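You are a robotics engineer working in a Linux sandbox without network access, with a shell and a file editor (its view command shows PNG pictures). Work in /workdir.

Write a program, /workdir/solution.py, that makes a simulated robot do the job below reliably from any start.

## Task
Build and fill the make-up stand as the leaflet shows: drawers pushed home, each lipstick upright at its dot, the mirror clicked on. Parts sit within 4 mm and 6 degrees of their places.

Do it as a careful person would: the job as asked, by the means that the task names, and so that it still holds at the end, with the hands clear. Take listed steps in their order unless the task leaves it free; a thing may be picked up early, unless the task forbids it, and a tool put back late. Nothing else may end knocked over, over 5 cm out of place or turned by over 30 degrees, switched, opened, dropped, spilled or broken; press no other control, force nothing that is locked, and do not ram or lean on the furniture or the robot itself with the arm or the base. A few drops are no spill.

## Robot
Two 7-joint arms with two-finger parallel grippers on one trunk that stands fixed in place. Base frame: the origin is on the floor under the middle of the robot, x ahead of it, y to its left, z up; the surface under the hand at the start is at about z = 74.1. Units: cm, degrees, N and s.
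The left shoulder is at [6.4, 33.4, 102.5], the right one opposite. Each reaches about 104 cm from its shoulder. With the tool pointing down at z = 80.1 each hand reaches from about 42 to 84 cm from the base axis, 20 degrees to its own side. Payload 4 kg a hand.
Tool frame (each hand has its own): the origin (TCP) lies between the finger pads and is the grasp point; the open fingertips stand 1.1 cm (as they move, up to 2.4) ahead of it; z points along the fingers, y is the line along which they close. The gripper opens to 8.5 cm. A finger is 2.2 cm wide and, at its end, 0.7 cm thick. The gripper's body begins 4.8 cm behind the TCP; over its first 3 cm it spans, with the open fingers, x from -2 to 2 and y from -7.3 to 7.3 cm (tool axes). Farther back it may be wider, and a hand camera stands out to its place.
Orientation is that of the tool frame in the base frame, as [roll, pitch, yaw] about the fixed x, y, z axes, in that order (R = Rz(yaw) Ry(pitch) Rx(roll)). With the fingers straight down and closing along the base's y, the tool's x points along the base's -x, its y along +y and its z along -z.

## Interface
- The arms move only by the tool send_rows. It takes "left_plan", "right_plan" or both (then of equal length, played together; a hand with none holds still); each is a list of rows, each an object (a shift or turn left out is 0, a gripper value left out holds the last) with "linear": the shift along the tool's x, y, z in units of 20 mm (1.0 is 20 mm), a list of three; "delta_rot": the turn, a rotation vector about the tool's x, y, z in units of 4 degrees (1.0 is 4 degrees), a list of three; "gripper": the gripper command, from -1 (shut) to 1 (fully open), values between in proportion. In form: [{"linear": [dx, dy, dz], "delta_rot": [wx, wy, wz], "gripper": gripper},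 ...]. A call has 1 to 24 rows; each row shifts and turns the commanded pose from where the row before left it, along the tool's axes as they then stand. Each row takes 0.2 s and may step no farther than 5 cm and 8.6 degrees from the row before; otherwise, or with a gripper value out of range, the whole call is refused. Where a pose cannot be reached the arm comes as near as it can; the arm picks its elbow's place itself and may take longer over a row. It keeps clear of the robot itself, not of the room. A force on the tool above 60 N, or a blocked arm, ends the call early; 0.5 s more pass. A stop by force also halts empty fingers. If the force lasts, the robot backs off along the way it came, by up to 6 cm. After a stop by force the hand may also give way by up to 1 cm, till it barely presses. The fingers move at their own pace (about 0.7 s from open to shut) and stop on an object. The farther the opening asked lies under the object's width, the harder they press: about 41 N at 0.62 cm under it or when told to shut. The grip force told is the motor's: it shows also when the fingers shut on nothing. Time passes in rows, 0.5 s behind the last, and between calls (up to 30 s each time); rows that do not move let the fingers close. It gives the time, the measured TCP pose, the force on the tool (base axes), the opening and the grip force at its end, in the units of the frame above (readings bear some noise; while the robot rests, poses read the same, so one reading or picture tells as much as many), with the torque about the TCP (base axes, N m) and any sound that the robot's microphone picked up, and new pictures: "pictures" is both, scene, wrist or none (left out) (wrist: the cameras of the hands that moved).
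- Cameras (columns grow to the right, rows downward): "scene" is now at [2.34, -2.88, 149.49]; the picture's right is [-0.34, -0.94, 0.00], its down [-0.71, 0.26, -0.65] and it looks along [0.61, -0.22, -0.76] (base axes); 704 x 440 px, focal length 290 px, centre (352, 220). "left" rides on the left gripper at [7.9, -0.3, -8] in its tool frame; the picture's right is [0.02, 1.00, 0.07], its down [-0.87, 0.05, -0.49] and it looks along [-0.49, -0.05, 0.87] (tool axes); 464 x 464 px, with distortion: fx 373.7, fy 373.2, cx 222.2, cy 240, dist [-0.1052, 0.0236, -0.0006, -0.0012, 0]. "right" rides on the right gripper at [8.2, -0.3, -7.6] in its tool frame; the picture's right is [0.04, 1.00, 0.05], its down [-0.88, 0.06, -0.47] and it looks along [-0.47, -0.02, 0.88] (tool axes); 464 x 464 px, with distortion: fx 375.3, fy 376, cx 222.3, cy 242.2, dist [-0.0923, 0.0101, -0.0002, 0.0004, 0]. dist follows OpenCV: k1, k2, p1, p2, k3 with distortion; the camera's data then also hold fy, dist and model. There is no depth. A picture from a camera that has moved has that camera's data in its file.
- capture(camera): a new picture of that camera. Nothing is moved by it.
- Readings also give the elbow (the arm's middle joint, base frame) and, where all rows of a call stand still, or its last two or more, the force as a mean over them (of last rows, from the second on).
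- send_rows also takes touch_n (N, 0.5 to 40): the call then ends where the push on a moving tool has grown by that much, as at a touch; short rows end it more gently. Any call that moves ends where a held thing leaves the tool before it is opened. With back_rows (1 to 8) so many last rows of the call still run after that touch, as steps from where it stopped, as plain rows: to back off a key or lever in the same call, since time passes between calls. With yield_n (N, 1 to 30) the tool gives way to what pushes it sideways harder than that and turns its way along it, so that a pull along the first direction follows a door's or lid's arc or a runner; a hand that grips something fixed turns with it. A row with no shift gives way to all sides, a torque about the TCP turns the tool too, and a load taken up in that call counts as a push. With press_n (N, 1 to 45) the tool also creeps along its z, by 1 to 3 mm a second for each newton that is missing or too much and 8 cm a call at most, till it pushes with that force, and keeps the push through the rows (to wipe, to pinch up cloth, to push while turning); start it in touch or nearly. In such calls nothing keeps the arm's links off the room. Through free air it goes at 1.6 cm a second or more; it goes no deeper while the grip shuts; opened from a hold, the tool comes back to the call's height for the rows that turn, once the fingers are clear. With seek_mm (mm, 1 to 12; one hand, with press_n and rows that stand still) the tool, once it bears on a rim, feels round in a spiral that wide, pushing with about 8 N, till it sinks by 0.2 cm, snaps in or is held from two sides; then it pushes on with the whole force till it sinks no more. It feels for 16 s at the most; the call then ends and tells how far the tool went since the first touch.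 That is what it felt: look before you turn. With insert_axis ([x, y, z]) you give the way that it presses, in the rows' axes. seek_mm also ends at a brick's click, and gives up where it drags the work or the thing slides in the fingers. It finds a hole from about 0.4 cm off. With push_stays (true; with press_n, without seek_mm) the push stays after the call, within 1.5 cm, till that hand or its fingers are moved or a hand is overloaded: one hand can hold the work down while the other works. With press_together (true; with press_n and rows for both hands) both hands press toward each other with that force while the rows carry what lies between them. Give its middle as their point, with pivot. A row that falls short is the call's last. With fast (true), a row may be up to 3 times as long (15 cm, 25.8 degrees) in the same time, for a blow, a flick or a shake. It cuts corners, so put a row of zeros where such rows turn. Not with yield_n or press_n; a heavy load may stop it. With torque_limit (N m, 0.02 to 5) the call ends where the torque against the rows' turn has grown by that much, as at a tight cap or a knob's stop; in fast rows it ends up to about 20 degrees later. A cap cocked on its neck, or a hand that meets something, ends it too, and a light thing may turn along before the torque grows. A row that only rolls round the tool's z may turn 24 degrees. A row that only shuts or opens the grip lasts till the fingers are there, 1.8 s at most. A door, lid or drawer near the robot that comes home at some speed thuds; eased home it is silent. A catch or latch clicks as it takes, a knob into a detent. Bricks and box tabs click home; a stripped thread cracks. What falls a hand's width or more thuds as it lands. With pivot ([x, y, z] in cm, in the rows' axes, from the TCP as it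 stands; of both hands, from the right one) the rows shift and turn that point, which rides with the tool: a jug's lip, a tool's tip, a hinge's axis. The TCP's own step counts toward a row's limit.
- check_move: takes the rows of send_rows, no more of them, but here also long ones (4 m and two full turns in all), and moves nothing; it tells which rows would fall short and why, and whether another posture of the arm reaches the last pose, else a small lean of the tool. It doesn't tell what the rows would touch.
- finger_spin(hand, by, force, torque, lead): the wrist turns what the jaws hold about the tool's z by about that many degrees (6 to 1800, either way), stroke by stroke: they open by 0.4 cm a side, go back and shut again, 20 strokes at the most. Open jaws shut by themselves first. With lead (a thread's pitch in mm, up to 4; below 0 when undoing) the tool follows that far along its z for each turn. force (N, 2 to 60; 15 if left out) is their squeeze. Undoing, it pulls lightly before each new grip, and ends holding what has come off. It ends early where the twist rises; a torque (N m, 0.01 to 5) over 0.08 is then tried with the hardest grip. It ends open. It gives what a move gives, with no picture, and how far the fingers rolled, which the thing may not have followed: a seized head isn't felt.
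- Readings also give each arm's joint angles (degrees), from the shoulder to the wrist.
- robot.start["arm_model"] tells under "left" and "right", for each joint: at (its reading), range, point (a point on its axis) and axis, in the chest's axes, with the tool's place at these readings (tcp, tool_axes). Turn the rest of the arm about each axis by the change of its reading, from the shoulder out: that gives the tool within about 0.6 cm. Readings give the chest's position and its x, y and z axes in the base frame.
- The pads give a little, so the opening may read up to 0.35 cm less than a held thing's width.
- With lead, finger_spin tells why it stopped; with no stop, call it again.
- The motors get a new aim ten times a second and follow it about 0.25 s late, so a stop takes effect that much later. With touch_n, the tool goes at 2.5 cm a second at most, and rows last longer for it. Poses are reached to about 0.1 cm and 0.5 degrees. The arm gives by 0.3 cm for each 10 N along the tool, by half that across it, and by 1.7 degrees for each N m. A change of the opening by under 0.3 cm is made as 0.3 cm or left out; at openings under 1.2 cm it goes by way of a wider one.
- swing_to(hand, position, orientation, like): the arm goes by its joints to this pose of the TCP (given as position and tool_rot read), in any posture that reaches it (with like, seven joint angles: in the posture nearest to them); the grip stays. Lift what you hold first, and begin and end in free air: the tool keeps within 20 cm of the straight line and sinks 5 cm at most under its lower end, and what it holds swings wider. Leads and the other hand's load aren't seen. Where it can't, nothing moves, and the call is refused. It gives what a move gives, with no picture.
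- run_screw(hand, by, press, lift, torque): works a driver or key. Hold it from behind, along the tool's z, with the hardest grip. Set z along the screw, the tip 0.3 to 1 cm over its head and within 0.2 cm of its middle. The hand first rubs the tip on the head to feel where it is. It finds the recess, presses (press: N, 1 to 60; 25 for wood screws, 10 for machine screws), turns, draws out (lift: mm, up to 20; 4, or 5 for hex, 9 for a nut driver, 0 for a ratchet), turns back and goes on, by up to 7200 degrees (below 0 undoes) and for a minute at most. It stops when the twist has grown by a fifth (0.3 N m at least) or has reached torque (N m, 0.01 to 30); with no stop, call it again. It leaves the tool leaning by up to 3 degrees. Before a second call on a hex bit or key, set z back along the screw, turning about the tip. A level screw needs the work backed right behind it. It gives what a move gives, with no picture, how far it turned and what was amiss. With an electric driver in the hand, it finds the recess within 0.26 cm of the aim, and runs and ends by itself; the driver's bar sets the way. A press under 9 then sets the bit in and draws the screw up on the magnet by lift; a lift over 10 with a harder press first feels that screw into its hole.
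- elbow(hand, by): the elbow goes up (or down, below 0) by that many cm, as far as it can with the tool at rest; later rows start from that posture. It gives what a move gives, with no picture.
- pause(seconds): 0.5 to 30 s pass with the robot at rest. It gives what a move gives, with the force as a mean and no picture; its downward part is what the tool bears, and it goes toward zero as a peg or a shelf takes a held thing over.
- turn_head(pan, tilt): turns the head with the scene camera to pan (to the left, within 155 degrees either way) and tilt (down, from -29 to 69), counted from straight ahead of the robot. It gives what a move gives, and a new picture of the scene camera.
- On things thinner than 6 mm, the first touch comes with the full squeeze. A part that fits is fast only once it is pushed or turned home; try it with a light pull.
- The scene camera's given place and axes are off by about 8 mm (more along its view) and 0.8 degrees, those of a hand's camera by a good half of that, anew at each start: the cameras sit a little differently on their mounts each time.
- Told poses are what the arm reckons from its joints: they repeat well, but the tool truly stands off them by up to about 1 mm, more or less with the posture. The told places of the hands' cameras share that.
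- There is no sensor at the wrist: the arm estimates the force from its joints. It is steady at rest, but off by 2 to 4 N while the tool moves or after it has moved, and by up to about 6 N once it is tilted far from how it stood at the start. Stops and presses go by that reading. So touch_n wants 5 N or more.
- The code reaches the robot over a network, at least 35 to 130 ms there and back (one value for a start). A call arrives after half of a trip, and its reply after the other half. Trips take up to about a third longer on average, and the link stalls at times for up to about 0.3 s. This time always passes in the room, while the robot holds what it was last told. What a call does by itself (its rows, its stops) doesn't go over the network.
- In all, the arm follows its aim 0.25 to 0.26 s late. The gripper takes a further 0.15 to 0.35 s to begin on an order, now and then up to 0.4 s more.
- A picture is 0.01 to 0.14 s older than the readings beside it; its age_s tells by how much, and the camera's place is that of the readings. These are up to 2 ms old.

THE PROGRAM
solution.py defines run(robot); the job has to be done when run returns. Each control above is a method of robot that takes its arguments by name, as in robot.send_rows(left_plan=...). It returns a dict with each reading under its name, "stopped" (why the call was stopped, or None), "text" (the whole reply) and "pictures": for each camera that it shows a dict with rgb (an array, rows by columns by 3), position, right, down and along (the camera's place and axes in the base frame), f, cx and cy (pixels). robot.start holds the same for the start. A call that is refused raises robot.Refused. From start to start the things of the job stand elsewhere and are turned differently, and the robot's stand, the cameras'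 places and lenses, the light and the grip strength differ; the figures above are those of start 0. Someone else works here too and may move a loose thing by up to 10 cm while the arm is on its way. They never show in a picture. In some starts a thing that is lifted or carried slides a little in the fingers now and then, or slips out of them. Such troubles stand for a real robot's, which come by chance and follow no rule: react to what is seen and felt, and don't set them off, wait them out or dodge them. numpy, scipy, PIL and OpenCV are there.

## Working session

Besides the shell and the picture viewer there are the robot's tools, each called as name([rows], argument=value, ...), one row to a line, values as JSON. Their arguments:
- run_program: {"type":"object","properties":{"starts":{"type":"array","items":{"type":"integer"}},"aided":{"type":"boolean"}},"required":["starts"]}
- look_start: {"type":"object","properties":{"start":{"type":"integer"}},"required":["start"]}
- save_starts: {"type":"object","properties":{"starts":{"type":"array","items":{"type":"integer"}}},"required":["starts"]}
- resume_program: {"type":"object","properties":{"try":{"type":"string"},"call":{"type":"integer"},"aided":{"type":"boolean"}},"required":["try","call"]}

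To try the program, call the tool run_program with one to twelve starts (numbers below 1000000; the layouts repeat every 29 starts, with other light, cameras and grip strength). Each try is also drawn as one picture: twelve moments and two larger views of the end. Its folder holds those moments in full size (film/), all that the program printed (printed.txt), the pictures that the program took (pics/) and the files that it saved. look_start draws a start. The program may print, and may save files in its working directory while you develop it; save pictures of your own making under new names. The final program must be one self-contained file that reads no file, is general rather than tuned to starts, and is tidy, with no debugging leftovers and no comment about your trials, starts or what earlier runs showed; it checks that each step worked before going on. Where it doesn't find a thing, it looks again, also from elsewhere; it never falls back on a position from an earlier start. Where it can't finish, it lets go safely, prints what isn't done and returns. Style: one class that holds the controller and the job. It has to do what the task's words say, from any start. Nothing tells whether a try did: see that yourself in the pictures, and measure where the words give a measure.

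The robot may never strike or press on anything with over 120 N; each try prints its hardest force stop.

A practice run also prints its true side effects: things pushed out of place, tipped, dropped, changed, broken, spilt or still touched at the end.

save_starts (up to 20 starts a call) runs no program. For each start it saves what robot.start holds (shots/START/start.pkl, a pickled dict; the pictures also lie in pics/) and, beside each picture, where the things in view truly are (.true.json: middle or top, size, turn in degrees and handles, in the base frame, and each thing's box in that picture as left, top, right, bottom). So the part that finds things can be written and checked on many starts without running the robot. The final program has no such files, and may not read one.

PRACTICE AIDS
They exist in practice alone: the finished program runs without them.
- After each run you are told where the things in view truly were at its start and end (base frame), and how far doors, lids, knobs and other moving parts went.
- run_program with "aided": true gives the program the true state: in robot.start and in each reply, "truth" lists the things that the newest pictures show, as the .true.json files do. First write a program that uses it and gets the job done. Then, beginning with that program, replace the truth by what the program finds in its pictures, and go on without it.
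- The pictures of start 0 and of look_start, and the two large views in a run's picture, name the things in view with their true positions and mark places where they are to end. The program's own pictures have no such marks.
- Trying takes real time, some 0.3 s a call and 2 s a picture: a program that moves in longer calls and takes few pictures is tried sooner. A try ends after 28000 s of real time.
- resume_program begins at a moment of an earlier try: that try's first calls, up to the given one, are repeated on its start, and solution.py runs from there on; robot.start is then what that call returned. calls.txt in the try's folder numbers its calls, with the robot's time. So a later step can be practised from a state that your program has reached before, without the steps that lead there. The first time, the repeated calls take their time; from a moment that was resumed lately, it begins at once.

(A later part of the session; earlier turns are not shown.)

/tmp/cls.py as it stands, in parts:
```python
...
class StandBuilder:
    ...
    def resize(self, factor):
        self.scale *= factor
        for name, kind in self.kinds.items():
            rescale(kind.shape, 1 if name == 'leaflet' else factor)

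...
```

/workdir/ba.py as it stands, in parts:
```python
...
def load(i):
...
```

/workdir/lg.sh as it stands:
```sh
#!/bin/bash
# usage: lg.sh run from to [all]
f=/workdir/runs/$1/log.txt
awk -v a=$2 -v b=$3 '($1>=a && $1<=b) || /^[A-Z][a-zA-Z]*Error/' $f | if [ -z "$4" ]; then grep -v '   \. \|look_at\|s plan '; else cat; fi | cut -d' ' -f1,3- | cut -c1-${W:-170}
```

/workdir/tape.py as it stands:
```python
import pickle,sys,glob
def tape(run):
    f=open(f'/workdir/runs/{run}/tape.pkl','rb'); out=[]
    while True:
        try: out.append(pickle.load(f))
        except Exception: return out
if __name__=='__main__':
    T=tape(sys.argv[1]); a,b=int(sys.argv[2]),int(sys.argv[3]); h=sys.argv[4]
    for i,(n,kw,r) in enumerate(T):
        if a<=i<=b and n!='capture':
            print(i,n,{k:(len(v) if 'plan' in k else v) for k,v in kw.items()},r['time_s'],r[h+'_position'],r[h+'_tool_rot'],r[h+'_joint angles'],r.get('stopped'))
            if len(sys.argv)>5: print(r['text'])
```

```bash
cd /workdir && cat src/k_room.py; cat src/z_log.py
```

```text
    # ------------------------------------------------------------ making room

    def floor_plan(self):
        """Points that cover, seen from above, the holders and each loose thing."""
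        clouds = [(None, self.holders)] + [(item, apply(item.pose, item.shape.skin)) for item in self.loose()]
        return [(item, np.unique(np.round(points[:, :2] / .8) * .8, axis=0)) for item, points in clouds if len(points)]

    def in_the_way(self, floor_plan, frames, area, margin):
        """The things that come within the margin of an area of the stand, with the stand at any of the frames."""
        return [item for item, points in floor_plan if frames and plan_gaps(frames, points, area * self.scale).min() < margin]

    def reach_rating(self):
        """Returns a function that rates a pose of the stand by how hard the remaining work is to do there."""
        jobs = []  # for each, its choices: the tool's pose on the base at the end and on the way in, and each hand's cost to fetch
        for place in self.open_places():
            kind, parts, end, way_in = self.kinds[place.name], self.loose(place.name), place.on_base, shift(z=4)
            built = np.vstack([self.base.shape.skin] + [apply(other.on_base, self.kinds[other.name].shape.skin)
                                                        for other in excluding(self.places, [place]) if other.step <= place.step])
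            if place.name == 'drawer':
                tools = [end @ push.frame for push in self.pushes if gap_to(hand_shape(0.), end @ push.frame, built, 1) > .4]
                jobs.append([(tool, shift(y=-6) @ tool, [0, 0]) for tool in tools])
                end, way_in = end @ shift(y=-RELEASES[-1]), shift(y=RELEASES[-1] - DRAWN_OUT)
            typical = {(tuple(grip.closing), round(grip.lean / 20), grip.flip): grip
                       for grip in sorted(kind.grips, key=lambda grip: -grip.cost - abs(grip.lean) / 100) if grip.cost < 8}
            jobs.append([])
            for grip in typical.values():
                take = [min([hold.cost for hold in self.holds(parts[0], hand, [parts[len(jobs) % len(parts)].pose], grip)],
                            default=100) for hand in SIDES]
                jobs[-1] += [(tool, way_in @ tool, take) for tool in end @ kind.turns[::max(kind.symmetry // 8, 1)] @ grip.frame
                             if gap_to(hand_shape(round(grip.width + .5, 1)), tool, built, 1) > .15]
        ends, entries, takes = map(np.array, zip(*sum(jobs, [])))
        firsts = np.cumsum([0] + [len(job) for job in jobs[:-1]])

        def rating(frame):
            puts = np.array([self.hold_costs(hand, frame @ np.vstack([ends, entries])).reshape(2, -1).max(0) for hand in SIDES]).T
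            puts += puts ** 2 / 8
            direct = np.minimum.reduceat(takes + puts, firsts)
            passed = np.minimum.reduceat(takes, firsts) + np.minimum.reduceat(puts, firsts)[:, ::-1] + 2 * HANDOVER
            return np.minimum(np.minimum(direct, passed).min(1), 300).sum() / 2

        log('jobs', [len(job) for job in jobs])  #D
        return rating

    def plan_stand(self):
        """The way along which to slide the base to where both hands reach it well and the drawers have room in front."""
        start, floor_plan, rating = levelled(self.base.pose, self.height), self.floor_plan(), self.reach_rating()
        corners = np.array([(x, y, 0) for x in FOOTPRINT[0] for y in FOOTPRINT[1]]) * self.scale * .95
        staying = [(item, points) for item, points in floor_plan if not item or item.name not in ('upright', 'back panel', 'deck')]
        tall = np.vstack([points for item, points in staying if item and item.shape.high[2] > 7.5])
        options = []
        for x, y, angle in itertools.product(range(-30, 13, 3), range(-21, 22, 3), range(-165, 166, 15)):
            count, end = int(np.ceil(np.hypot(x, y) / 2 + abs(angle) / 8)), shift(x, y) @ start @ turn(Z, angle)
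            if count and not self.margins[cells_of(apply(end, corners))].all():
                continue
            in_front = self.in_the_way(staying, [end], FORECOURT, 1.3)
            if not all(map(self.movable, in_front)):
                continue
            way = [shift(x * t, y * t) @ start @ turn(Z, angle * t) for t in np.linspace(0, 1, count + 1)]
            blockers = self.in_the_way(floor_plan, way[1:], FOOTPRINT, 1.3)
            handles = (way @ self.stand[-1].place.seat)[1:, :2, 3]
            if all(map(self.movable, blockers)) and (norm(handles[:, None] - tall, axis=2) > 7.5).all():
                crowding = max(7 - plan_gaps([end], tall, FORECOURT * self.scale).min(), 0) ** 2
                clearing = 12 * len(set(map(id, in_front + blockers))) + 15 * sum(item.name == 'drawer' for item in blockers)
                options.append((clearing + 20 * (count > 0) + .7 * count + crowding, way))
        best = np.inf, [start]
        for effort, way in sorted(options, key=lambda option: option[0])[:1200]:
            if effort + 30 < best[0]:
                best = min(best, (effort + rating(way[-1]), way), key=lambda option: option[0])
        log('stand', len(options), 'stay', rating(start), 'best', best[0], rating(best[1][-1]), start, best[1][-1])  #D
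        return best[1]

    def movable(self, item):
        return bool(item) and item.name.endswith(('lipstick', 'drawer')) and not item.stays

    def free_spots(self, item, stance, angles):
        """Poses of a thing on the free table, out of the stand's way and off its forecourt, and their costs."""
        others = KDTree(np.vstack([points for other, points in self.floor_plan() if other is not item]))
        outline, way = np.unique(np.round(apply(stance, item.shape.skin) * [1, 1, 0]), axis=0), self.way or [self.base.pose]
        here, options = levelled(self.where(item), self.height), []
        for x, y, angle in itertools.product(range(40, 96, 2), range(-60, 61, 2), angles):
            spot = pose((x, y, self.height), here[:3, :3]) @ turn(Z, angle)
            points = apply(spot, outline)[:, :2]
            inland = self.margins[cells_of(points)].min()
            if inland > 1.5 and others.query((x, y))[0] > 2.5:
                gap = min(others.query(points)[0].min(), plan_gaps(way, points, FOOTPRINT * self.scale).min(),
                          plan_gaps(way[-1:], points, FORECOURT * self.scale).min() + 3 * bool(item.hand))
                stretch = min(norm((spot[:3, 3] - shoulder(hand))[:2]) for hand in SIDES if item.hand != OTHER[hand])
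                if gap > 1.8:
                    options.append((spot @ stance, 30 / min(gap, 6) + .15 * apart(here, spot)[0] + .02 * abs(angle)
                                    + .6 * max(10 - inland, 0) + .5 * max(abs(stretch - 52) - 12, 0)))
        if not options:
            raise RuntimeError(f'there is no room for the {item.name}')
        return zip(*sorted(options, key=lambda option: option[1])[:150:1 + min(len(options) // 50, 2)])

    def plan_aside(self, item):
        """A plan to stand a thing on a free spot; if there is none, the thing stays for good."""
        item.stays = True
        spots, costs = self.free_spots(item, pose(), (0, -45, 45, 90) if item.name == 'drawer' else (0,))
        plan = self.plan_carry(item, spots, lambda hold: costs[hold.place])
        if not plan:
            raise RuntimeError(f'no hand can put the {item.name} aside')
        log('ASIDE', item.name, plan.put.pose)  #D
        item.place, item.stays = None, False
        return plan

    def set_down(self, item, put):
        hand = item.hand
        self.travel(hand, shift(z=3) @ put.pose @ inverse(item.pose))
        self.check_held(item)
        self.measure(self.both_views(hand, item), [item], [self.in_hand_spread(item)])
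        self.lower(item, shift(z=-.6) @ put.pose, .9, 6)
        if not self.state['stopped']:
            raise RuntimeError(f'there is no table under the {item.name}')
        self.let_go(hand, put.opening)
        item.pose, item.sunk = put.pose, 0.

    def plan_drag(self):
        """The hold on an upright by which the base can be slid farthest along its way, or None."""
        points, best = self.obstacles(self.stand), None
        frames = np.array(self.way) @ inverse(self.base.pose)
        for upright, hand, grip in itertools.product(self.stand[1:], SIDES, self.kinds['upright'].grips):
            for hold in self.holds(upright, hand, [upright.pose], grip) if grip.point[2] == DEEP_GRIP and abs(grip.lean) < 45 else ():
                tools = frames @ hold.pose @ grip.frame
                costs, rolls = self.hold_costs(hand, tools), np.unwrap(posture(hand, tools)[:, 6], period=360)
                free = [self.clearance(hand_shape(3.), [tool], points, 1) > .5 for tool in tools]
                hold.count = np.argmin(np.r_[(costs < 14) & (abs(rolls) < 180) & free, False])
                hold.cost += 10 * (len(frames) - hold.count) + costs[:hold.count].max(initial=0)
                if hold.count > 1 and (not best or hold.cost < best.cost):
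                    best, hold.opening, hold.part = hold, 3., upright
        return best

    def drag(self, hold):
        """Slides the base by an upright that sits in it, as far along its way as one grip goes.
        If the upright comes out of its slot, it stays in the hand to be put in again."""
        log('DRAG', hold.hand, hold.grip.lean, hold.count, len(self.way))  #D
        part, hand, way = hold.part, hold.hand, self.way
        self.approach(part, hold)
        self.grasp(part, hold)
        self.take_out(part)
        self.plan, self.way = Record(part=part, take=hold, put=hold, failures=0), None
        tools, start = list(np.array(way[:hold.count]) @ inverse(self.base.pose) @ self.aims[hand]), self.tool(hand)
        if self.arm_gap(hand, tools) < 5:
            self.park(OTHER[hand])
        self.play({hand: [nudged(first, difference(first, second) * t) for first, second in zip(tools, tools[1:])
                          for t in (.25, .5, .75, 1)]}, touch_n=20)
        self.shift_stand(levelled(self.tool(hand) @ inverse(start) @ self.base.pose, self.height) @ inverse(self.base.pose))
        self.measure_at_stand(self.both_views(hand, self.base), [part], [self.in_hand_spread(part)], 3)
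        if self.seated(part):
            self.let_go(hand, hold.opening)
            self.put_in(part)
        else:
            self.move(hand, shift(z=3) @ self.aims[hand], step=.8)
        if apart(self.base.pose, way[hold.count - 1])[0] < 1.5:
            self.way = way[hold.count - 1:]


# ---------------------------------------------------------------- development only
import pickle, time, os, traceback
np.set_printoptions(precision=2, suppress=True, linewidth=200)
LOG = Record(file=None, t0=time.time(), calls=0, shots=0, talk=False)


def log(*words):
    def text(w):
        if isinstance(w, (float, np.floating)): return f'{w:.2f}'
        if isinstance(w, np.ndarray) and w.shape == (4, 4): return text(np.r_[w[:3, 3], Rotation.from_matrix(w[:3, :3]).as_euler('xyz', degrees=True).round(1)])
        if isinstance(w, np.ndarray): return '[' + ' '.join(f'{x:g}' for x in (w.ravel().round(2) + 0.)) + ']'
        return str(w)
    print(f'{LOG.calls} {time.time() - LOG.t0:.0f}s', *map(text, words), file=LOG.file, flush=True)


def log_play(self, paths, opening, options):
    if LOG.file:
        for h in paths:
            t = self.tool(h)
            log('   .', h[0], len(paths[h]), t[:3, 3], 'err', t[:3, 3] - self.aims[h][:3, 3], apart(t, self.aims[h])[1], 'F', np.array(self.state[h + '_wrist_force']),
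                'open', self.opening(h), options or '', (self.state['stopped'] or '').replace('; the commanded pose is now the measured one', '').replace('the force on the tool changed by as much as was asked', 'touch'), *[l for l in self.state['text'].split('\n') if 'sound' in l or 'heard' in l or 'click' in l or 'thud' in l])


def log_survey(self, views):
    if LOG.file:
        pickle.dump({k: v for k, v in self.__dict__.items() if k not in ('robot', 'troubles')}, open('world.pkl', 'wb'))


def log_plan(plan, part, tag='plan'):
    if LOG.file or LOG.talk:
        log(tag, part.name, *([w for h in (plan.take, plan.put) for w in (h.hand, h.grip.point, h.grip.lean, h.cost, h.opening)] + ['meet', plan.meeting and plan.meeting.offered, 'cost', plan.cost] if plan else [None]))


def log_point(self, *words):
    if LOG.file:
        pickle.dump({k: v for k, v in self.__dict__.items() if k not in ('robot', 'troubles')}, open(f'state_{LOG.calls}.pkl', 'wb')); log('POINT', *words)


def overlay(view, all_seen, k=2):
    im = cv2.resize((255 * (view.rgb[:, :, ::-1] / 255) ** .8).astype(np.uint8), None, fx=k, fy=k, interpolation=cv2.INTER_CUBIC)
    for s in all_seen:
        if s.view is view:
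            match(s, 1.)
            for p, o, w in zip(s.pixels, s.offsets, s.strength):
                cv2.circle(im, tuple(np.rint(((p + .5) * k - .5) * 8).astype(int).tolist()), 9, (0, 255, 0) if abs(o) < 1.2 and w > .4 else (0, 0, 255), -1, cv2.LINE_AA, 3)
    return im


def log_fit(self, tag, views, items):
    if LOG.file and views:
        os.makedirs('fits', exist_ok=True)
        seen = sightings(views, items, self.things)
        cv2.imwrite(f'fit_{LOG.calls:04d}_{tag}.jpg', np.hstack([overlay(v, seen) for v in views]), [1, 88])
        light = [Record(**{**v.__dict__, 'smooth': None, 'tones': None, 'rgb': cv2.imencode('.png', v.rgb)[1], 'hands': [(h.hand, 2 * abs(h.shape.points[:, 1]).min()) for h in v.hands]}) for v in views]
        every = self.things + excluding(items, self.things)
        with open('fits.pkl', 'ab') as f:
            pickle.dump(dict(call=LOG.calls, tag=tag, views=light, scale=self.scale, height=self.height, items=[[t is i for t in every].index(True) for i in items],
                             things=[(t.name, t.pose, t.hand, t.sunk) for t in every]), f)


class Recorder:
    def __init__(self, robot):
        self.robot, self.start, self.Refused = robot, robot.start, robot.Refused
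        self.file = open('tape.pkl', 'wb'); self.keep('start', {}, robot.start)

    def keep(self, name, kw, reply):
        reply = dict(reply, pictures={k: dict(p, rgb=cv2.imencode('.png', p['rgb'])[1]) for k, p in (reply.get('pictures') or {}).items()})
        pickle.dump((name, kw, reply), self.file); self.file.flush()

    def __getattr__(self, name):
        def call(**kw):
            reply = getattr(self.robot, name)(**kw); LOG.calls += 1; self.keep(name, kw, reply)
            return reply
        return call
```

```bash
cd /workdir && cat src/m_job.py
```

```text
    # ------------------------------------------------------------ the job

    def loose(self, name=None):
        return [item for item in excluding(self.things, self.stand) if name in (None, item.name) and not item.hand]

    def lay_out_places(self):
        """The places of all parts, each with its step in the leaflet and its pose on the part that carries it."""
        def add(step, name, host, *seat):
            seat = pose(np.array(seat) * self.scale)
            self.places.append(Record(step=step, name=name, host=host, seat=seat, on_base=host.on_base @ seat, part=None))
            return self.places[-1]

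        base = Record(part=self.base, on_base=pose())
        for x in SLOTS:
            add(2, 'upright', base, x, SLOT_Y, BASE_TOP - TAB)
        add(3, 'back panel', base, 0, GROOVE_Y, BASE_TOP - TAB)
        deck = add(4, 'deck', base, 0, SLOT_Y, BASE_TOP + STOREY)
        for x in BAYS:
            add(5, 'drawer', base, x, DRAWER_Y, BASE_TOP)
        for shade, x in zip(SHADES, HOLES):
            add(6, shade + ' lipstick', deck, x, HOLE_Y, HOLE_FLOOR)
        for name, xs in CUPS.items():
            for x in xs:
                add(7, name, deck, x, CUP_Y, DECK_TOP)
        add(9, 'mirror', add(8, 'post', deck, 0, CUP_Y, DECK_TOP), 0, 0, POST_TOP)

    def open_places(self):
        return [place for place in self.places if not place.part]

    def plan_delivery(self, places):
        """The cheapest plan to fill one of the places, or None."""
        best = None
        for planner, place in itertools.product((self.plan_carry, self.plan_handover), places):
            for part in self.loose(place.name):
                ends, extra = [seat_of(place)], lambda hold: 0.
                if place.name == 'drawer':
                    ends, entry = [ends[0] @ shift(y=-out * self.scale) for out in RELEASES], ends[0] @ shift(0, -DRAWN_OUT * self.scale, .15)
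                    points = self.obstacles(self.stand + [part])
                    if self.clearance(part.shape, [entry @ shift(0, y, z) for y, z in ((0, 0), (3, 0), (0, 4))], points, 1) < .6:
                        continue

                    def extra(hold):
                        cost = 2 * hold.place + self.strain(hold.hand, (entry @ hold.grip.frame)[None])[0]
                        return cost + self.fit_hand(part, entry, hold.grip, points)[0] if cost < np.inf else cost

                limit = best.cost if best else np.inf
                plan = planner(part, ends, extra, limit) if planner == self.plan_carry or limit > HANDOVER + 8 else None
                if plan:
                    best, part.place = plan, place
        return best

    def plan_step(self):
        """A plan to fill one of the places that come next in the leaflet, or else to make room for that."""
        step = min(place.step for place in self.open_places())
        places = [place for place in self.open_places() if place.step == step]
        plan = self.plan_delivery(places)
        if plan:
            log_plan(plan, plan.part, 'CHOSEN')  #D
            return plan
        floor_plan = [(item, points) for item, points in self.floor_plan() if self.movable(item)]
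        wanted = KDTree(np.vstack([points for item, points in self.floor_plan() if item and item.name == places[0].name]))
        blockers = self.in_the_way(floor_plan, [self.base.pose] * (places[0].name == 'drawer'), FORECOURT, 1.)
        blockers = blockers or [item for item, points in floor_plan if 0 < wanted.query(points)[0].min() < 4]
        if not blockers:
            raise RuntimeError(f'no hand can bring the {places[0].name} to its place')
        return self.plan_aside(min(blockers, key=lambda item: item.shape.radius))

    def read_dots(self):
        """Gives each hole in the holder to the lipstick whose colour its dot has."""
        deck, places = self.landmark(), [place for place in self.places if place.name.endswith('lipstick')]
        dots = np.array([(x, DOT_Y, HOLDER_TOP) for x in HOLES]) * self.scale
        middles, spreads = np.array([COLOURS[shade] for shade in SHADES]).transpose(1, 0, 2)
        views = self.look_round(apply(deck.pose, dots.mean(0)), 30, 2)
        self.measure_at_stand(views, [], [])
        misfit = np.zeros((len(dots), len(SHADES)))
        for view in views:
            points = apply(deck.pose, dots)
            found = sample(tones(view), project(view, camera_of(view), points))
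            misfit += visible(view, points, self.things)[:, None] * norm((found[:, None] - middles) / spreads, axis=2)
        if not misfit.all():
            raise RuntimeError('the dots are not all in sight')
        for place, shade in zip(places, linear_sum_assignment(misfit)[1]):
            place.name = SHADES[shade] + ' lipstick'
        log('DOTS', [place.name[:4] for place in places], np.diag(misfit), (misfit + 99 * np.eye(6)).min(1))  #D
        self.dots_read = True

    def carry_out(self, plan):
        part, hand = plan.part, plan.put.hand
        self.fetch(plan)
        if not part.place:
            return self.set_down(part, plan.put)
        self.heard = ''
        (self.slide_in if part.name == 'drawer' else self.insert)(part, plan.put)
        if part.name == 'mirror':
            self.click_on(part)
        self.let_go(hand, plan.put.opening)
        if part.name != 'drawer':
            self.look_over(part, hand)
            if not self.seated(part):
                raise RuntimeError(f'the {part.name} does not sit right')
        return self.put_in(part)

    def put_in(self, part):
        self.stand.append(part)
        part.place.part = part

    def open_drawers(self):
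        return [part for part in self.stand if part.name == 'drawer' and not self.seated(part)]

    def advance(self):
        """Does the next piece of the work."""
        if not any(map(self.held, SIDES)):
            self.plan = None
            if self.open_drawers():
                return self.push_home(self.open_drawers()[0])
            if self.landmark() is not self.base and not self.dots_read:
                return self.read_dots()
            self.way = (self.way or self.plan_stand()) if self.stand[-1].name == 'upright' else None
            rest = (self.way or [])[1:]
            blockers = list(filter(self.movable, self.in_the_way(self.floor_plan(), rest, FOOTPRINT, 1.3)))
            hold = rest and not blockers and self.plan_drag()
            if hold:
                return self.drag(hold)
            self.plan = self.plan_aside(blockers[0]) if blockers else self.plan_step()
            if not self.approach(self.plan.part, self.plan.take):
                return None
        elif self.plan.part.place and self.plan.part.name != 'drawer':
            part, put = self.plan.part, self.plan.put
            self.plan.put = self.best_hold(part, self.holds(part, put.hand, [seat_of(part.place)], put.grip), self.obstacles()) or put
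        return self.carry_out(self.plan)

    # ------------------------------------------------------------ mishaps

    def still_there(self, item, views):
        """Whether a thing is about where it was, if need be by a closer look; brings its pose up to date."""
        before, upward = item.pose, abs(item.pose[2, :3])
        spread = self.spread(item, np.r_[.25 - .15 * upward, 1 + upward])
        result = fit(item, views, spread, self.things)
        log('still', item.name, result.support, result.amount, difference(before, item.pose))  #D
        if result.support > SURE + .1 and result.amount > 15:
            return True
        item.pose = before
        views = self.look_round(apply(before, item.shape.centre), 22 + item.shape.radius, 2)
        if self.measure(views, [item], [spread])[0] > SURE:
            return True
        item.pose = before
        return support(sightings(views, [item], self.things))[1] < 15

    def take_out(self, item):
        """Notes that a thing has no place in the stand."""
        self.stand = excluding(self.stand, [item])
        for place in self.places:
            place.part = None if place.part is item else place.part

    def lose(self, item):
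        item.pose, item.hand = self.where(item), None
        self.take_out(item)
        self.things = excluding(self.things, [item])
        self.lost.append(item)

    def inspect_stand(self, views):
        """Checks that the stand is where it was, and that each part on top or in front sits in its place."""
        landmark = self.landmark()
        before, parts = landmark.pose, list(itertools.takewhile(lambda part: part is not landmark, self.stand[::-1]))
        close = self.look_round(before[:3, 3] + 3 * Z, 36, 4)
        views += close
        after = landmark.pose if self.still_there(landmark, close) else None
        if after is None:
            known, self.things = self.things, excluding(self.things, self.stand)
            try:
                after = self.find(landmark.name, views, before[:3, 3], [(shift(z=before[2, 3] - self.height), 0.)]).pose
            finally:
                self.things = known
        landmark.pose = before
        self.shift_stand(after @ inverse(before))
        self.measure_at_stand(close, [], [])
        covered = any(deck.pose[2, 3] > self.height + STOREY for deck in self.loose('deck'))
        for part in () if covered else parts:
            if not self.still_there(part, close):
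                self.lose(part)
            elif not self.seated(part) and part.name not in ('drawer', 'mirror'):
                log('UNSEATED', part.name, self.misplacement(part))  #D
                self.take_out(part)

    def find_again(self, item, views):
        """Finds a thing that has gone from where it was, be it standing, leaning, lying or fallen into its seat."""
        kind, near = self.kinds[item.name], np.r_[apply(item.pose, item.shape.centre)[:2], self.height + 2]
        close = self.look_round(near, 32, 3)
        views += close
        if self.awaited(item) and apart(item.pose, seat_of(item.place))[0] < 13:
            outs = range(13 if item.name == 'drawer' else 1)
            self.best_guess(close, item, [seat_of(item.place) @ shift(y=-out) for out in outs], 2 * IN_STAND)
            if self.measure(close, [item], [IN_STAND])[0] > SURE + .05:
                return self.things.append(item)
        stances = [(kind.stance, kind.sunk)] + [(resting(kind.shape, fall), 0.) for fall in kind.falls]
        stances += [(shift(z=BASE_TOP) @ stance, 0.) for stance, _ in stances if abs(stance[2, 2]) < .1]
        found = self.find(item.name, views, near, stances, height_doubt=.4, tilt_doubt=6)
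        log('REFOUND', found.name, found.pose)  #D
        log_fit(self, 'refound', views[-3:], [found])  #D

    def awaited(self, item):
        """Whether the place that a thing was last meant for is ready and free."""
        return item.place and item.place.host.part and not item.place.part

    def take_stock(self):
        """Looks at the whole table again after a mishap, and finds what has fallen or has been moved."""
        for hand in SIDES:
            for item in self.held(hand) if self.opening(hand) < .06 else ():
                self.lose(item)
        for hand in sorted(SIDES, key=lambda side: len(self.held(side))):
            self.park(hand)
        views = self.sweep()
        self.inspect_stand(views)
        for item in self.loose():
            if item.name != 'leaflet' and not self.still_there(item, views):
                self.lose(item)
        while self.lost:
            self.find_again(self.lost[0], views)
            self.lost.pop(0)
        for item in filter(self.awaited, self.loose()):
            in_bay = item.name == 'drawer' and (abs(self.misplacement(item)) < [1, 12.5, 1, 12, 5, 8]).all()
            if in_bay or self.seated(item) and (item.name != 'mirror' or self.clicked()):
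                self.put_in(item)
        if self.way and len(self.way) > 1:
            self.way = None
        for item in self.held('left') + self.held('right'):
            if self.plan.failures > 2 or item.place and item.place.step > self.open_places()[0].step:
                self.lay_down(item)

    def lay_down(self, item):
        """Puts a held thing on a free spot of the table, standing or else lying."""
        for fall in [pose()] + [fall for fall in self.kinds[item.name].falls if abs(fall[2, 2]) < .1]:
            spots, costs = self.free_spots(item, resting(item.shape, fall), range(-180, 180, 30))
            put = self.best_hold(item, self.holds(item, item.hand, spots, item.grip), self.obstacles(),
                                 extra=lambda hold: costs[hold.place])
            if put:
                return self.set_down(item, put)
        raise RuntimeError(f'the {item.name} cannot be put down')

    def withdraw(self, hand):
        """Lets go of what a hand holds, at worst where it first bears on something, and takes the arm out of the way."""
        for item in self.held(hand):
            with contextlib.suppress(*self.troubles):
                self.lay_down(item)
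        with contextlib.suppress(*self.troubles):
            if self.held(hand):
                self.move(hand, shift(z=self.height + 3 - self.aims[hand][2, 3]) @ self.aims[hand], step=.5, touch_n=7)
                self.let_go(hand, self.opening(hand) + 2)
            self.park(hand)

    def work(self):
        """Goes on with the job from wherever it stands."""
        if not self.stand:
            self.survey()
            self.size_grips()
            self.stand = [self.base]
            self.lay_out_places()
        for _ in range(3 * len(self.places)):
            if self.open_places() or self.open_drawers():
                log_point(self, len(self.stand))  #D
                self.advance()
        log_point(self, 'end')  #D
        self.plan = None
        self.inspect_stand([])
        log('FINAL', *[w for part in self.stand[1:] for w in (part.name[:4], round(norm(self.misplacement(part)[:3]), 2), round(norm(self.misplacement(part)[3:])))])  #D
        if self.open_places() or self.open_drawers():
            raise RuntimeError('a part is not in its place')

    def run(self):
        checked, mishaps = False, []  # for each mishap, how many parts were in place
        while not checked and mishaps.count(len(self.stand)) < ATTEMPTS and len(mishaps) < 5 * ATTEMPTS:
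            try:
                if mishaps and self.stand:
                    self.take_stock()
                self.work()
                checked = True
            except self.troubles as trouble:
                print(f'Mishap: {trouble}.')
                log('MISHAP', trouble, '>'.join(f.name for f in traceback.extract_tb(trouble.__traceback__)[1:])); log_point(self, 'mishap')  #D
                mishaps.append(len(self.stand))
                if self.plan:
                    self.plan.take.grip.cost += 4
                    self.plan.failures += 1
        for hand in sorted(SIDES, key=lambda side: -len(self.held(side))):
            self.withdraw(hand)
        undone = [item.name for item in self.open_drawers() + self.open_places()] if self.stand else ['the whole stand']
        undone = undone[:1] + [f'{len(undone) - 1} more'] * (len(undone) > 1)  #D
        print('The stand is built and filled.' if checked else f'Not done: {", ".join(undone) or "the last check"}.')
```

```bash
cd /workdir && W=220 ./lg.sh 032_start6 0 150 | cut -c1-220 | head -70; ls runs/032_start6 | head -50
```

```text
22 likeliest base 0.58 6 [69.72 14.92 74.26]
22 likeliest deck 0.45 19 [88.33 -16.54 74.5]
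22 likeliest drawer 0.62 6 [67.23 38.21 74.13]
22 likeliest drawer 0.55 6 [49.77 30.48 74.48]
22 calibrated 26.12 74.21 [0.22 0.07 -0.2 0.13 0 0.26] [0.03 -0.07 -0.35 -0.54 -0.29 0.25] 0.83 0.92
22 likeliest base 0.84 6 [70.05 14.64 74.22]
22 likeliest deck 0.64 6 [88.5 -16.6 74.2]
22 likeliest drawer 0.76 6 [67.31 38.49 74.19]
22 likeliest drawer 0.73 6 [49.59 30.61 74.21]
22 likeliest leaflet 0.72 6 [76.99 45.13 74.78]
41 calibrated 26.21 74.02 [0.22 0.06 -0.2 0.13 -0.01 0.25] [0.01 -0.07 -0.35 -0.56 -0.21 0.24] 0.83 0.92
41 likeliest upright 0.79 1 [58.11 56.75 74.35]
41 likeliest back panel 0.60 1 [55.22 65.72 74.42]
41 likeliest upright 0.81 1 [58.78 52.84 74.34]
41 likeliest upright 0.76 1 [57.45 60.68 74.34]
41 likeliest ruby lipstick 0.57 1 [65.03 -27.28 74.02]
41 likeliest rose lipstick 0.36 19 [63.63 -17.58 74.03]
47 likeliest rose lipstick 0.45 19 [63.66 -17.6 74.02]
47 likeliest coral lipstick 0.69 1 [75.02 -1.88 74.05]
47 likeliest plum lipstick 0.62 1 [69.16 -4.65 74.03]
47 likeliest cocoa lipstick 0.53 19 [60.33 -0.46 74.03]
47 likeliest onyx lipstick 0.61 1 [65 -9.62 74.05]
47 likeliest powder brush 0.62 1 [54.11 -3.5 74.47]
47 likeliest powder brush 0.58 1 [56.4 -12.16 74.44]
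47 likeliest shadow brush 0.64 1 [57.55 -16.51 74.48]
47 likeliest shadow brush 0.61 1 [55.22 -7.8 74.49]
47 likeliest post 0.49 19 [59.24 -22.75 74.42]
47 likeliest mirror 0.55 2 [48.6 49.63 74.8]
47 POINT 1
47 CHOSEN upright left [0 0 5.2] 0 0.97 3.20 left [0 0 5.2] 0 0.86 3.20 meet None cost 1.83
51 measure upright 0.79 [-0.1 0 0 0.04 0.12 0.21]
61 measure upright 0.70 [0.02 -0.03 0.04 0.14 -0.01 -0.25] base 0.93 [-0.02 -0.02 0 0.01 -0.04 -0.03] [-0.01 0 -0.04 0.12 -0.03 0.03]
66 short upright -0.00
68 measure upright 0.66 [0.03 0.02 -0.04 0.09 -0.36 0.05] base 0.90 [0 -0.02 -0.01 0.01 0 -0.02] [-0.01 -0.02 -0.03 0.09 -0.03 0]
72 measure upright 0.75 [-0.14 -0.03 0.04 -0.02 0.59 0.38] base 0.92 [-0.03 -0.02 0.01 -0.01 0.02 -0.02] [-0.02 -0.02 -0.05 0.12 -0.05 0]
72 PLACED upright [-0.02 -0.04 0.01 0.02 0.34 0.49]
72 POINT 2
72 jobs [14, 14, 10, 24, 10, 30, 10, 30, 42, 30, 28, 28, 30, 42, 16, 16, 17, 17, 10, 12]
72 stand 219 stay 663.18 best 99.60 44.00 [70.1 14.65 74.02 0 0 104.2] [61.1 11.65 74.02 0 0 179.2]
72 DRAG left 0 16 16
76 measure upright 0.61 [0.05 0.02 -0.01 0 -0.19 0.16]
87 measure upright 0.60 [-0.01 -0.09 0.07 -0.21 0.08 0.22] base 0.84 [0.06 -0.1 0 0.07 -0.01 0.07] [-0.02 -0.01 0.01 0.07 -0.06 -0.01]
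89 POINT 2
89 CHOSEN upright left [0 0 5.2] 10 2.12 3.20 left [0 0 5.2] 10 0.74 3.20 meet None cost 2.86
93 measure upright 0.81 [-0.03 -0.01 0 -0.06 0.36 0]
105 measure upright 0.62 [0.03 -0.12 0.29 -0.03 0.4 -0.09] base 0.69 [-0.02 -0.19 0.16 -0.08 0.12 0.46] [0.02 0.07 -0.08 0.01 0.02 -0.14]
108 short upright 0.07
110 measure upright 0.64 [0 -0.01 0 -0.07 -0.12 -0.03] base 0.69 [-0.08 -0.02 -0.01 -0.09 0.01 0.02] [0.03 0.12 -0.05 0.05 0.01 -0.09]
114 measure upright 0.77 [-0.02 0.15 -0.09 -0.03 0.13 -0.08] base 0.69 [0.06 0.18 -0.15 -0.06 0 -0.09] [-0.05 0.04 -0.1 0.21 -0.09 -0.11]
114 PLACED upright [0.01 0 0.04 0.17 0 0.09]
114 POINT 3
114 CHOSEN upright left [0 0 5.2] 10 1.73 3.20 left [0 0 5.2] 10 3.01 3.20 meet None cost 4.74
118 measure upright 0.87 [-0.02 -0.03 -0.01 0 0.39 0.11]
128 measure upright 0.64 [0.03 -0.23 0.33 -0.38 0.24 0.03] base 0.70 [0 -0.14 0.14 0.01 0.1 0.1] [-0.13 0.04 -0.09 -0.01 -0.01 -0.09]
133 short upright 0.09
135 measure upright 0.62 [0 0.03 -0.03 0.14 0.06 -0.17] base 0.64 [0 -0.03 0.01 -0.05 0.01 -0.05] [-0.11 0.06 -0.08 -0.01 -0.07 -0.07]
139 measure upright 0.70 [-0.06 -0.05 0.13 0.01 0.18 0.18] base 0.67 [-0.02 -0.02 0.02 0.04 0.02 0.1] [-0.13 0.06 -0.05 -0.07 -0.06 -0.12]
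139 PLACED upright [-0.03 0.05 0.02 0.05 0.14 -0.28]
139 POINT 4
139 CHOSEN back panel left [2.5 0 4.4] 0 1.11 3.00 left [2.5 0 4.4] 0 2.92 3.00 meet None cost 4.03
143 measure back panel 0.39 [0.07 0 0 0 0 0.02]
143 MISHAP the back panel is not where it was work>advance>approach
143 POINT mishap
calls.txt
film
film.png
fit_0051_upright.jpg
fit_0061_upright.jpg
fit_0068_upright.jpg
fit_0072_upright.jpg
fit_0076_upright.jpg
fit_0087_upright.jpg
fit_0093_upright.jpg
fit_0105_upright.jpg
fit_0110_upright.jpg
fit_0114_upright.jpg
fit_0118_upright.jpg
fit_0128_upright.jpg
fit_0135_upright.jpg
fit_0139_upright.jpg
fit_0143_back.jpg
fit_0177_base.jpg
fit_0183_back.jpg
fit_0188_refound.jpg
fit_0220_base.jpg
fit_0253_base.jpg
fits
fits.pkl
log.txt
pics
printed.txt
solution.py
state_114.pkl
state_139.pkl
state_143.pkl
state_188.pkl
state_220.pkl
state_253.pkl
state_47.pkl
state_72.pkl
state_89.pkl
tape.pkl
world.pkl
```

```bash
cd /workdir && cat dev.py | head -80; python - <<'E'
import cv2,numpy as np
r='runs/032_start6/'
ims=[cv2.resize(cv2.imread(r+f),(600,600)) for f in ('fit_0093_upright.jpg','fit_0118_upright.jpg','fit_0143_back.jpg')]
cv2.imwrite('/tmp/a.jpg',np.hstack(ims))
E
W=200 ./lg.sh 032_start6 114 128 all
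```

```text
import glob,pickle,time,sys
for _f in sorted(glob.glob('/workdir/src/[a-e]_*.py')): exec(compile(open(_f).read(),_f,'exec'))
open('/tmp/cls.py','w').write(''.join(open(f).read() for f in sorted(glob.glob('/workdir/src/[f-m]_*.py'))))
for _f in ('/tmp/cls.py','/workdir/src/z_log.py'): exec(compile(open(_f).read(),_f,'exec'))
def wire(im,view,body,F,k=1,col=(0,255,255)):
    C=camera_of(view)
    for P in apply(F,body.corners):
        if apply(inverse(C),P)[:,2].min()>1: cv2.polylines(im,[cv2.convexHull((project(view,C,P)*k).astype(np.int32))],True,col,1,cv2.LINE_AA)
def sheet(ims,cols,f='/workdir/v/a.jpg'):
    ims=list(ims)
    while len(ims)%cols: ims.append(0*ims[0])
    cv2.imwrite(f,np.vstack([np.hstack(ims[i:i+cols]) for i in range(0,len(ims),cols)]),[1,92])
def ray(v,u):
    K=np.array([[v.focal[0],0,v.centre[0]],[0,v.focal[1],v.centre[1]],[0,0,1]])
    x=cv2.undistortPoints(np.array([[u]],float),K,np.array(v.lens,float))[0,0];C=camera_of(v);return C[:3,3],unit(C[:3,:3]@np.r_[x,1])
def plan_map(p,extra=()):
    im=cv2.cvtColor(np.uint8(p.table*110),8)
    def put(P,col):
        c=np.clip(np.rint((P[:,:2]-GRID_ORIGIN)/CELL).astype(int),0,np.array(GRID_CELLS)-1); im[c[:,0],c[:,1]]=col
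    put(p.holders,(0,0,255))
    for t in p.things: put(apply(p.where(t),t.shape.skin),{'post':(0,255,0),'mirror':(255,0,255)}.get(t.name,(0,255,255)))
    for P,col in extra: put(P,col)
    return im[::-1,::-1].copy()
from tape import tape
class Replay:
    """plays back a recorded run; raises EOFError where the calls differ"""
    class Refused(Exception): pass
    def __init__(self,run):
        self.T=tape(run); self.i=0; self.start=self.dec(self.T[0][2])
    def dec(self,r): return dict(r,pictures={k:dict(p,rgb=cv2.imdecode(p['rgb'],1)) for k,p in r['pictures'].items()})
    def __getattr__(self,name):
        def call(**kw):
            self.i+=1; LOG.calls=self.i
            if self.i>=len(self.T) or self.T[self.i][0]!=name: raise EOFError((self.i,name))
            return self.dec(self.T[self.i][2])
        return call
def tape_views(p,run,upto=9999):
    """all views of a run, made for builder p"""
    R=Replay(run); out=[]; keep=p.state,p.robot; p.robot=R
    for i,(n,kw,r) in enumerate(R.T[:upto+1]):
        if n=='capture': R.i=i-1; v=p.picture(kw['camera']); v.call=i; out.append(v)
        else: p.state=r
    p.state,p.robot=keep; return out
def world(run):
    R=Replay(run); p=StandBuilder(R); p.__dict__.update(pickle.load(open(glob.glob(f'/workdir/runs/{run}*/world.pkl')[0],'rb'))); return p
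def old_world(i):
    import vt
    D=vt.survey(i,'010' if i in (9,25) else '011'); p=StandBuilder(Record(start=D[0])); p.__dict__.update(pickle.load(open(f'/workdir/w/{i}.pkl','rb'))); V=[]
    for s in D[1:]:
        p.state=s; p.robot.capture=lambda camera: p.state; V+=[p.picture(h) for h in SIDES]
    return p,V
def crops(p,V,t,centre=None,half=None,n=8,size=200,draw=True):
    """zoomed crops of a thing in the views that show it"""
    c=apply(placed(t,V[0]),t.shape.centre if centre is None else centre); half=half or t.shape.radius*1.1; out=[]
    for v in sorted(V,key=lambda v:norm(v.told[:3,3]-c)):
        if t.hand: c=apply(placed(t,v),t.shape.centre if centre is None else centre)
        C=camera_of(v,t)
        if inside(v,project(v,C,c)) and visible(v,c[None],[])[0] or t.hand:
            u=project(v,C,c); r=half*v.focal[0]/norm(C[:3,3]-c); k=size/2/r
            M=np.array([[k,0,size/2-k*u[0]],[0,k,size/2-k*u[1]]]); im=cv2.warpAffine(np.uint8(255*(v.rgb[:,:,::-1]/255)**.8),M,(size,size),flags=cv2.INTER_CUBIC)
            for s in sightings([v],[t],p.things) if draw else ():
                match(s,1.)
                for q,o,w in zip(s.pixels,s.offsets,s.strength): cv2.circle(im,tuple(np.rint((M@np.r_[q,1])*8).astype(int).tolist()),8,(0,255,0) if abs(o)<1.2 and w>.4 else (0,0,255),-1,cv2.LINE_AA,3)
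            out.append(im)
    return (out+[np.zeros((size,size,3),np.uint8)]*n)[:n]
def offline(i,run):
    p=StandBuilder(Replay(run)); p.__dict__.update(pickle.load(open(f'/workdir/w/{i}.pkl','rb'))); return p,tape_views(p,run,60)
def ready(f):
    """a builder from a saved world, with the present kinds, as after the survey"""
    d=pickle.load(open(f,'rb')); p=StandBuilder.__new__(StandBuilder); p.__dict__.update(d); s=p.scale; p.kinds=all_kinds(); p.scale=1.; p.resize(s)
    p.things=[t for t in p.things if t]
    for t in p.things: t.shape=p.kinds[t.name].shape
    p.holders=p.holders[KDTree([item.pose[:2, 3] for item in p.things if p.kinds[item.name].stance[2, 3]]).query(p.holders[:,:2])[0] < 6]
    p.stand=[]; p.pushes=[]; p.awkward=[]; p.way=p.plan=None; p.lost=[]; p.heard=''; p.dots_read=False
    for t in p.things: t.stays=False; t.place=None
    if 'margins' not in d:
        patch=cv2.fillConvexPoly(0*p.table,cv2.convexHull(np.int32(cells_of(p.obstacles(p.loose('leaflet')))).T[:,::-1].copy()),1); p.margins=CELL*cv2.distanceTransform(patch|p.table&cv2.dilate(patch,np.ones((70,70))),cv2.DIST_L2,3)
    p.size_grips(); p.stand=[p.base]; p.places=[]; p.lay_out_places(); p.settled=False; return p
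def draw_plan(p,way=(),k=3.2):
    im=np.zeros((int(75*k),int(150*k),3),np.uint8); px=lambda P:np.int32(np.c_[(80-P[:,1])*k,(105-P[:,0])*k])
114 measure upright 0.77 [-0.02 0.15 -0.09 -0.03 0.13 -0.08] base 0.69 [0.06 0.18 -0.15 -0.06 0 -0.09] [-0.05 0.04 -0.1 0.21 -0.09 -0.11]
114 PLACED upright [0.01 0 0.04 0.17 0 0.09]
114 POINT 3
114 plan upright left [0 0 5.2] 10 1.73 3.20 left [0 0 5.2] 10 3.01 3.20 meet None cost 4.74
114 CHOSEN upright left [0 0 5.2] 10 1.73 3.20 left [0 0 5.2] 10 3.01 3.20 meet None cost 4.74
115    . l 2 [61.39 13.17 87.92] err [0.08 0.19 0.05] 0.36 F [1.1 2.9 0.5] open 3.17  
117    . l 16 [57.25 52.61 87.78] err [-0.05 0.11 -0.04] 0.37 F [-0.5 1.5 0.1] open 3.17  
118 measure upright 0.87 [-0.02 -0.03 -0.01 0 0.39 0.11]
119    . l 6 [57.74 52.76 85.06] err [-0.07 0.1 0.01] 0.35 F [-2.3 1.4 0.2] open 3.17  
120    . l 4 [58.47 52.9 80.9] err [-0.07 0.12 -0.02] 0.35 F [0 2 0.7] open 3.17 {'touch_n': 9} 
121    . l 2 [58.46 52.89 80.9] err [-0.08 0.11 -0.02] 0.35 F [0.2 2 0.7] open 0.79  
122    . l 7 [58.43 52.85 85.17] err [-0.11 0.07 0.05] 0.35 F [-0.8 1.1 -0.5] open 0.79  
124    . l 19 [73.07 11.76 83.86] err [0.11 0.09 0.05] 0.46 F [0 1.7 1.1] open 0.79  
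125 look_at right 24.65
127    . r 12 [53.78 4.71 91.74] err [0.04 0.08 -0.08] 0.26 F [-0.9 0.1 1.5] open 8.47  
128 measure upright 0.64 [0.03 -0.23 0.33 -0.38 0.24 0.03] base 0.70 [0 -0.14 0.14 0.01 0.1 0.1] [-0.13 0.04 -0.09 -0.01 -0.01 -0.09]
```

View /tmp/a.jpg

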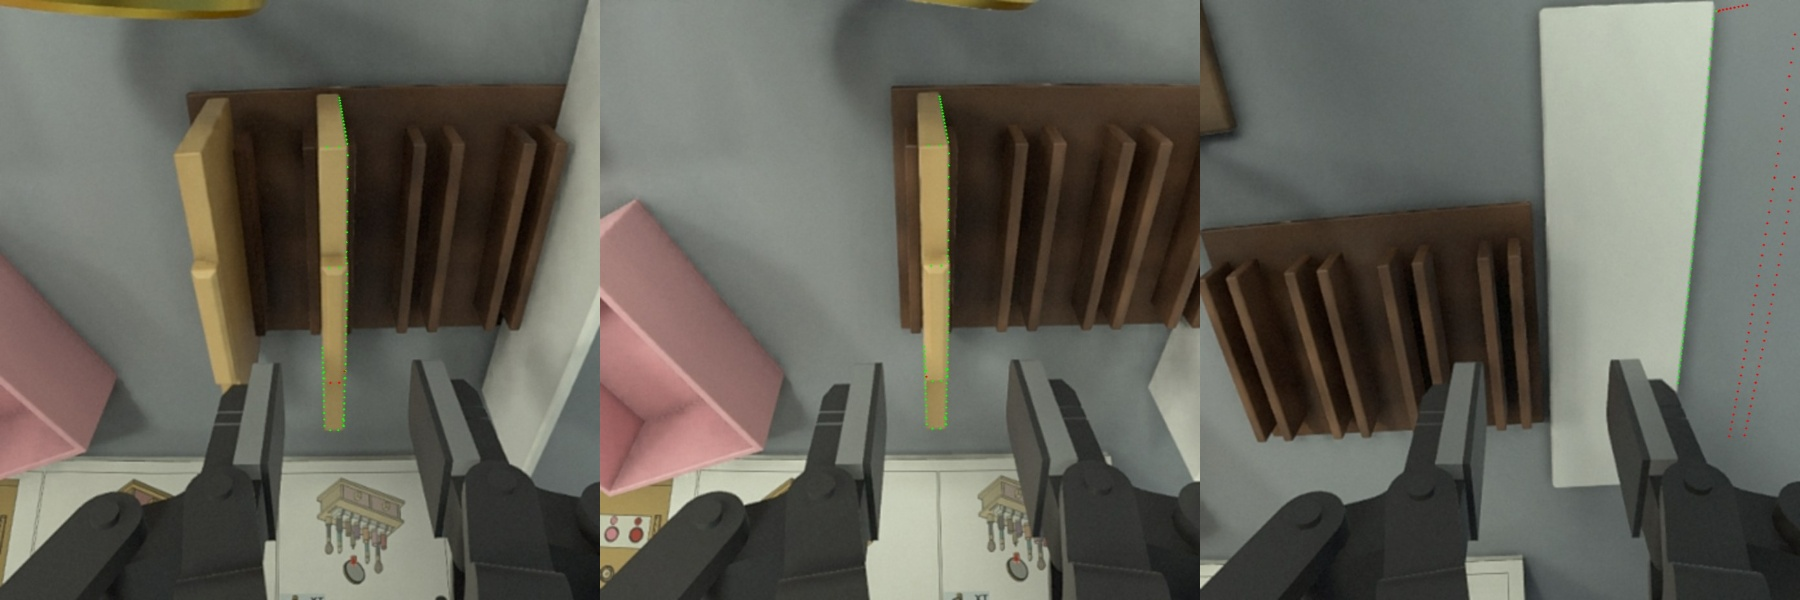

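```bash
cd /workdir && ls runs/032_start6/pics | head -70 | tr '\n' ' '; ls runs/032_start6/film; cat runs/032_start6/printed.txt | head -20; ls shots 2>/dev/null | tr '\n' ' '; python - <<'E'
import json,glob
for f in glob.glob('/workdir/shots/6/pics/*scene*.true.json'):
    d=json.load(open(f))
    for t in (d if isinstance(d,list) else d.get('things',d)): 
        s=str(t)
        if 'panel' in s or 'rack' in s or 'back' in s or 'upright' in s: print(s[:250])
E
```

```text
000_left.json 000_left.png 000_right.json 000_right.png 000_scene.json 000_scene.png 004_left.json 004_left.png 005_right.json 005_right.png 007_left.json 007_left.png 008_right.json 008_right.png 011_left.json 011_left.png 012_right.json 012_right.png 014_left.json 014_left.png 015_right.json 015_right.png 017_left.json 017_left.png 018_right.json 018_right.png 021_left.json 021_left.png 022_right.json 022_right.png 024_left.json 024_left.png 025_right.json 025_right.png 030_left.json 030_left.png 034_left.json 034_left.png 037_left.json 037_left.png 044_right.json 044_right.png 047_right.json 047_right.png 048_right.json 048_right.png 052_right.json 052_right.png 056_right.json 056_right.png 061_left.json 061_left.png 070_left.json 070_left.png 073_right.json 073_right.png 080_left.json 080_left.png 081_right.json 081_right.png 085_left.json 085_left.png 086_right.json 086_right.png 091_left.json 091_left.png 101_left.json 101_left.png 104_right.json 104_right.png 00_0s.png
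01_17s.png
02_58s.png
03_98s.png
04_119s.png
05_143s.png
06_171s.png
07_204s.png
08_241s.png
09_306s.png
10_359s.png
11_412s.png
Mishap: the back panel is not where it was.
Mishap: no hand can bring the back panel to its place.
Mishap: no hand can bring the back panel to its place.
Mishap: no hand can bring the back panel to its place.
Not done: back panel, 15 more.
calls 256 real 480
0 1 10 11 12 13 14 15 16 17 18 19 2 20 21 22 23 24 25 26 27 28 29 3 30 4 5 58 6 7 8 9 {'name': 'upright panel', 'centre': [57.5, 60.6, 78.1], 'size': [0.8, 11.9, 7.3], 'yaw': 100.0, 'tilt': 0, 'foot_top_z': [74.4, 81.7], 'box': [223, 187, 240, 222]}
{'name': 'upright panel', 'centre': [58.1, 56.7, 78.1], 'size': [0.8, 11.9, 7.3], 'yaw': 100.0, 'tilt': 0, 'foot_top_z': [74.4, 81.7], 'box': [234, 188, 250, 216]}
{'name': 'upright panel', 'centre': [58.8, 52.8, 78.1], 'size': [0.8, 11.9, 7.3], 'yaw': -80.0, 'tilt': 0, 'foot_top_z': [74.4, 81.7], 'box': [245, 189, 261, 220]}
{'name': 'white back panel', 'centre': [55.3, 65.7, 77.7], 'size': [23.9, 0.6, 6.5], 'yaw': -172.0, 'tilt': 0, 'foot_top_z': [74.4, 80.9], 'box': [197, 179, 233, 238]}
```

```bash
cd /workdir && python - <<'E'
import json,glob,numpy as np
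for i in range(31):
    d=[]
    for f in glob.glob(f'/workdir/shots/{i}/pics/*scene*.true.json'):
        d=json.load(open(f)); d=d if isinstance(d,list) else d['things']
    P=[t for t in d if 'back panel' in t['name']]; U=[t for t in d if 'upright' in t['name']]
    if P and len(U)==3:
        a=np.radians(U[0]['yaw']); n=np.array([np.cos(a),np.sin(a)]); e=np.array([-n[1],n[0]])
        o=np.array(P[0]['centre'][:2]); print(i,[round(float((np.array(u['centre'][:2])-o)@n),1) for u in U],round(float((np.array(U[0]['centre'][:2])-o)@e),1),(P[0]['yaw']-U[0]['yaw'])%90,P[0]['tilt'],P[0]['foot_top_z'][0]-U[0]['foot_top_z'][0])
import cv2
r='runs/032_start6/pics/'
ims=[cv2.imread(r+f) for f in ('011_left.png','014_left.png','017_left.png','061_left.png')]
cv2.imwrite('/tmp/a.jpg',np.hstack(ims))
E
```

```text
0 [-2.5, -7.7, -11.5] 0.5 0.0 0 0.0
1 [-3.9, -7.8, -11.9] -0.1 0.0 0 0.0
2 [-2.3, -7.8, -10.0] 0.7 89.0 0 0.0
3 [-3.8, -7.7, -11.5] 0.0 0.0 0 0.0
4 [-3.9, -7.8, -11.7] -0.1 0.0 0 0.0
5 [-3.8, -7.8, -11.6] 1.0 0.0 0 0.0
6 [-5.4, -9.3, -13.3] -1.3 88.0 0 0.0
7 [-6.2, -10.0, -13.9] -1.0 85.0 0 -0.4000000000000057
8 [-5.2, -7.6, -11.4] -0.4 2.0 0 0.0
9 [-3.9, -7.9, -11.7] -0.1 1.0 0 0.0
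10 [-3.9, -8.0, -13.4] 0.2 0.0 0 -0.29999999999999716
11 [-5.2, -9.0, -11.4] -0.7 0.0 0 0.0
12 [-4.0, -7.9, -11.8] 0.1 0.0 0 0.0
13 [-4.0, -8.0, -11.9] -0.1 0.0 0 0.0
14 [-4.0, -6.4, -11.9] 0.0 0.0 0 0.0
15 [-2.4, -6.1, -9.9] 1.9 89.0 0 0.0
16 [-3.9, -7.7, -11.5] -0.0 0.0 0 0.0
17 [-2.5, -7.6, -11.3] -0.7 0.0 0 0.0
18 [-3.9, -7.7, -10.1] 0.0 0.0 0 0.0
19 [-5.2, -7.7, -11.5] -1.1 0.0 0 0.0
20 [-3.8, -7.5, -11.2] 0.0 0.0 0 0.0
21 [-3.9, -9.3, -11.7] 0.1 0.0 0 0.0
22 [-2.1, -8.0, -12.0] -0.4 0.0 0 0.0
23 [-2.3, -6.0, -9.7] -0.5 0.0 0 0.0
24 [-2.3, -7.5, -11.1] 1.3 3.0 0 0.0
25 [-3.9, -7.7, -11.6] 0.1 89.0 0 0.0
26 [-3.7, -5.8, -11.2] -0.1 0.0 0 0.0
27 [-3.7, -7.5, -11.2] -0.0 0.0 0 0.0
28 [-3.8, -6.2, -11.4] -0.1 0.0 0 0.0
29 [-2.5, -7.7, -11.5] 0.5 0.0 0 0.0
30 [-3.9, -7.8, -11.9] -0.1 0.0 0 0.0
```

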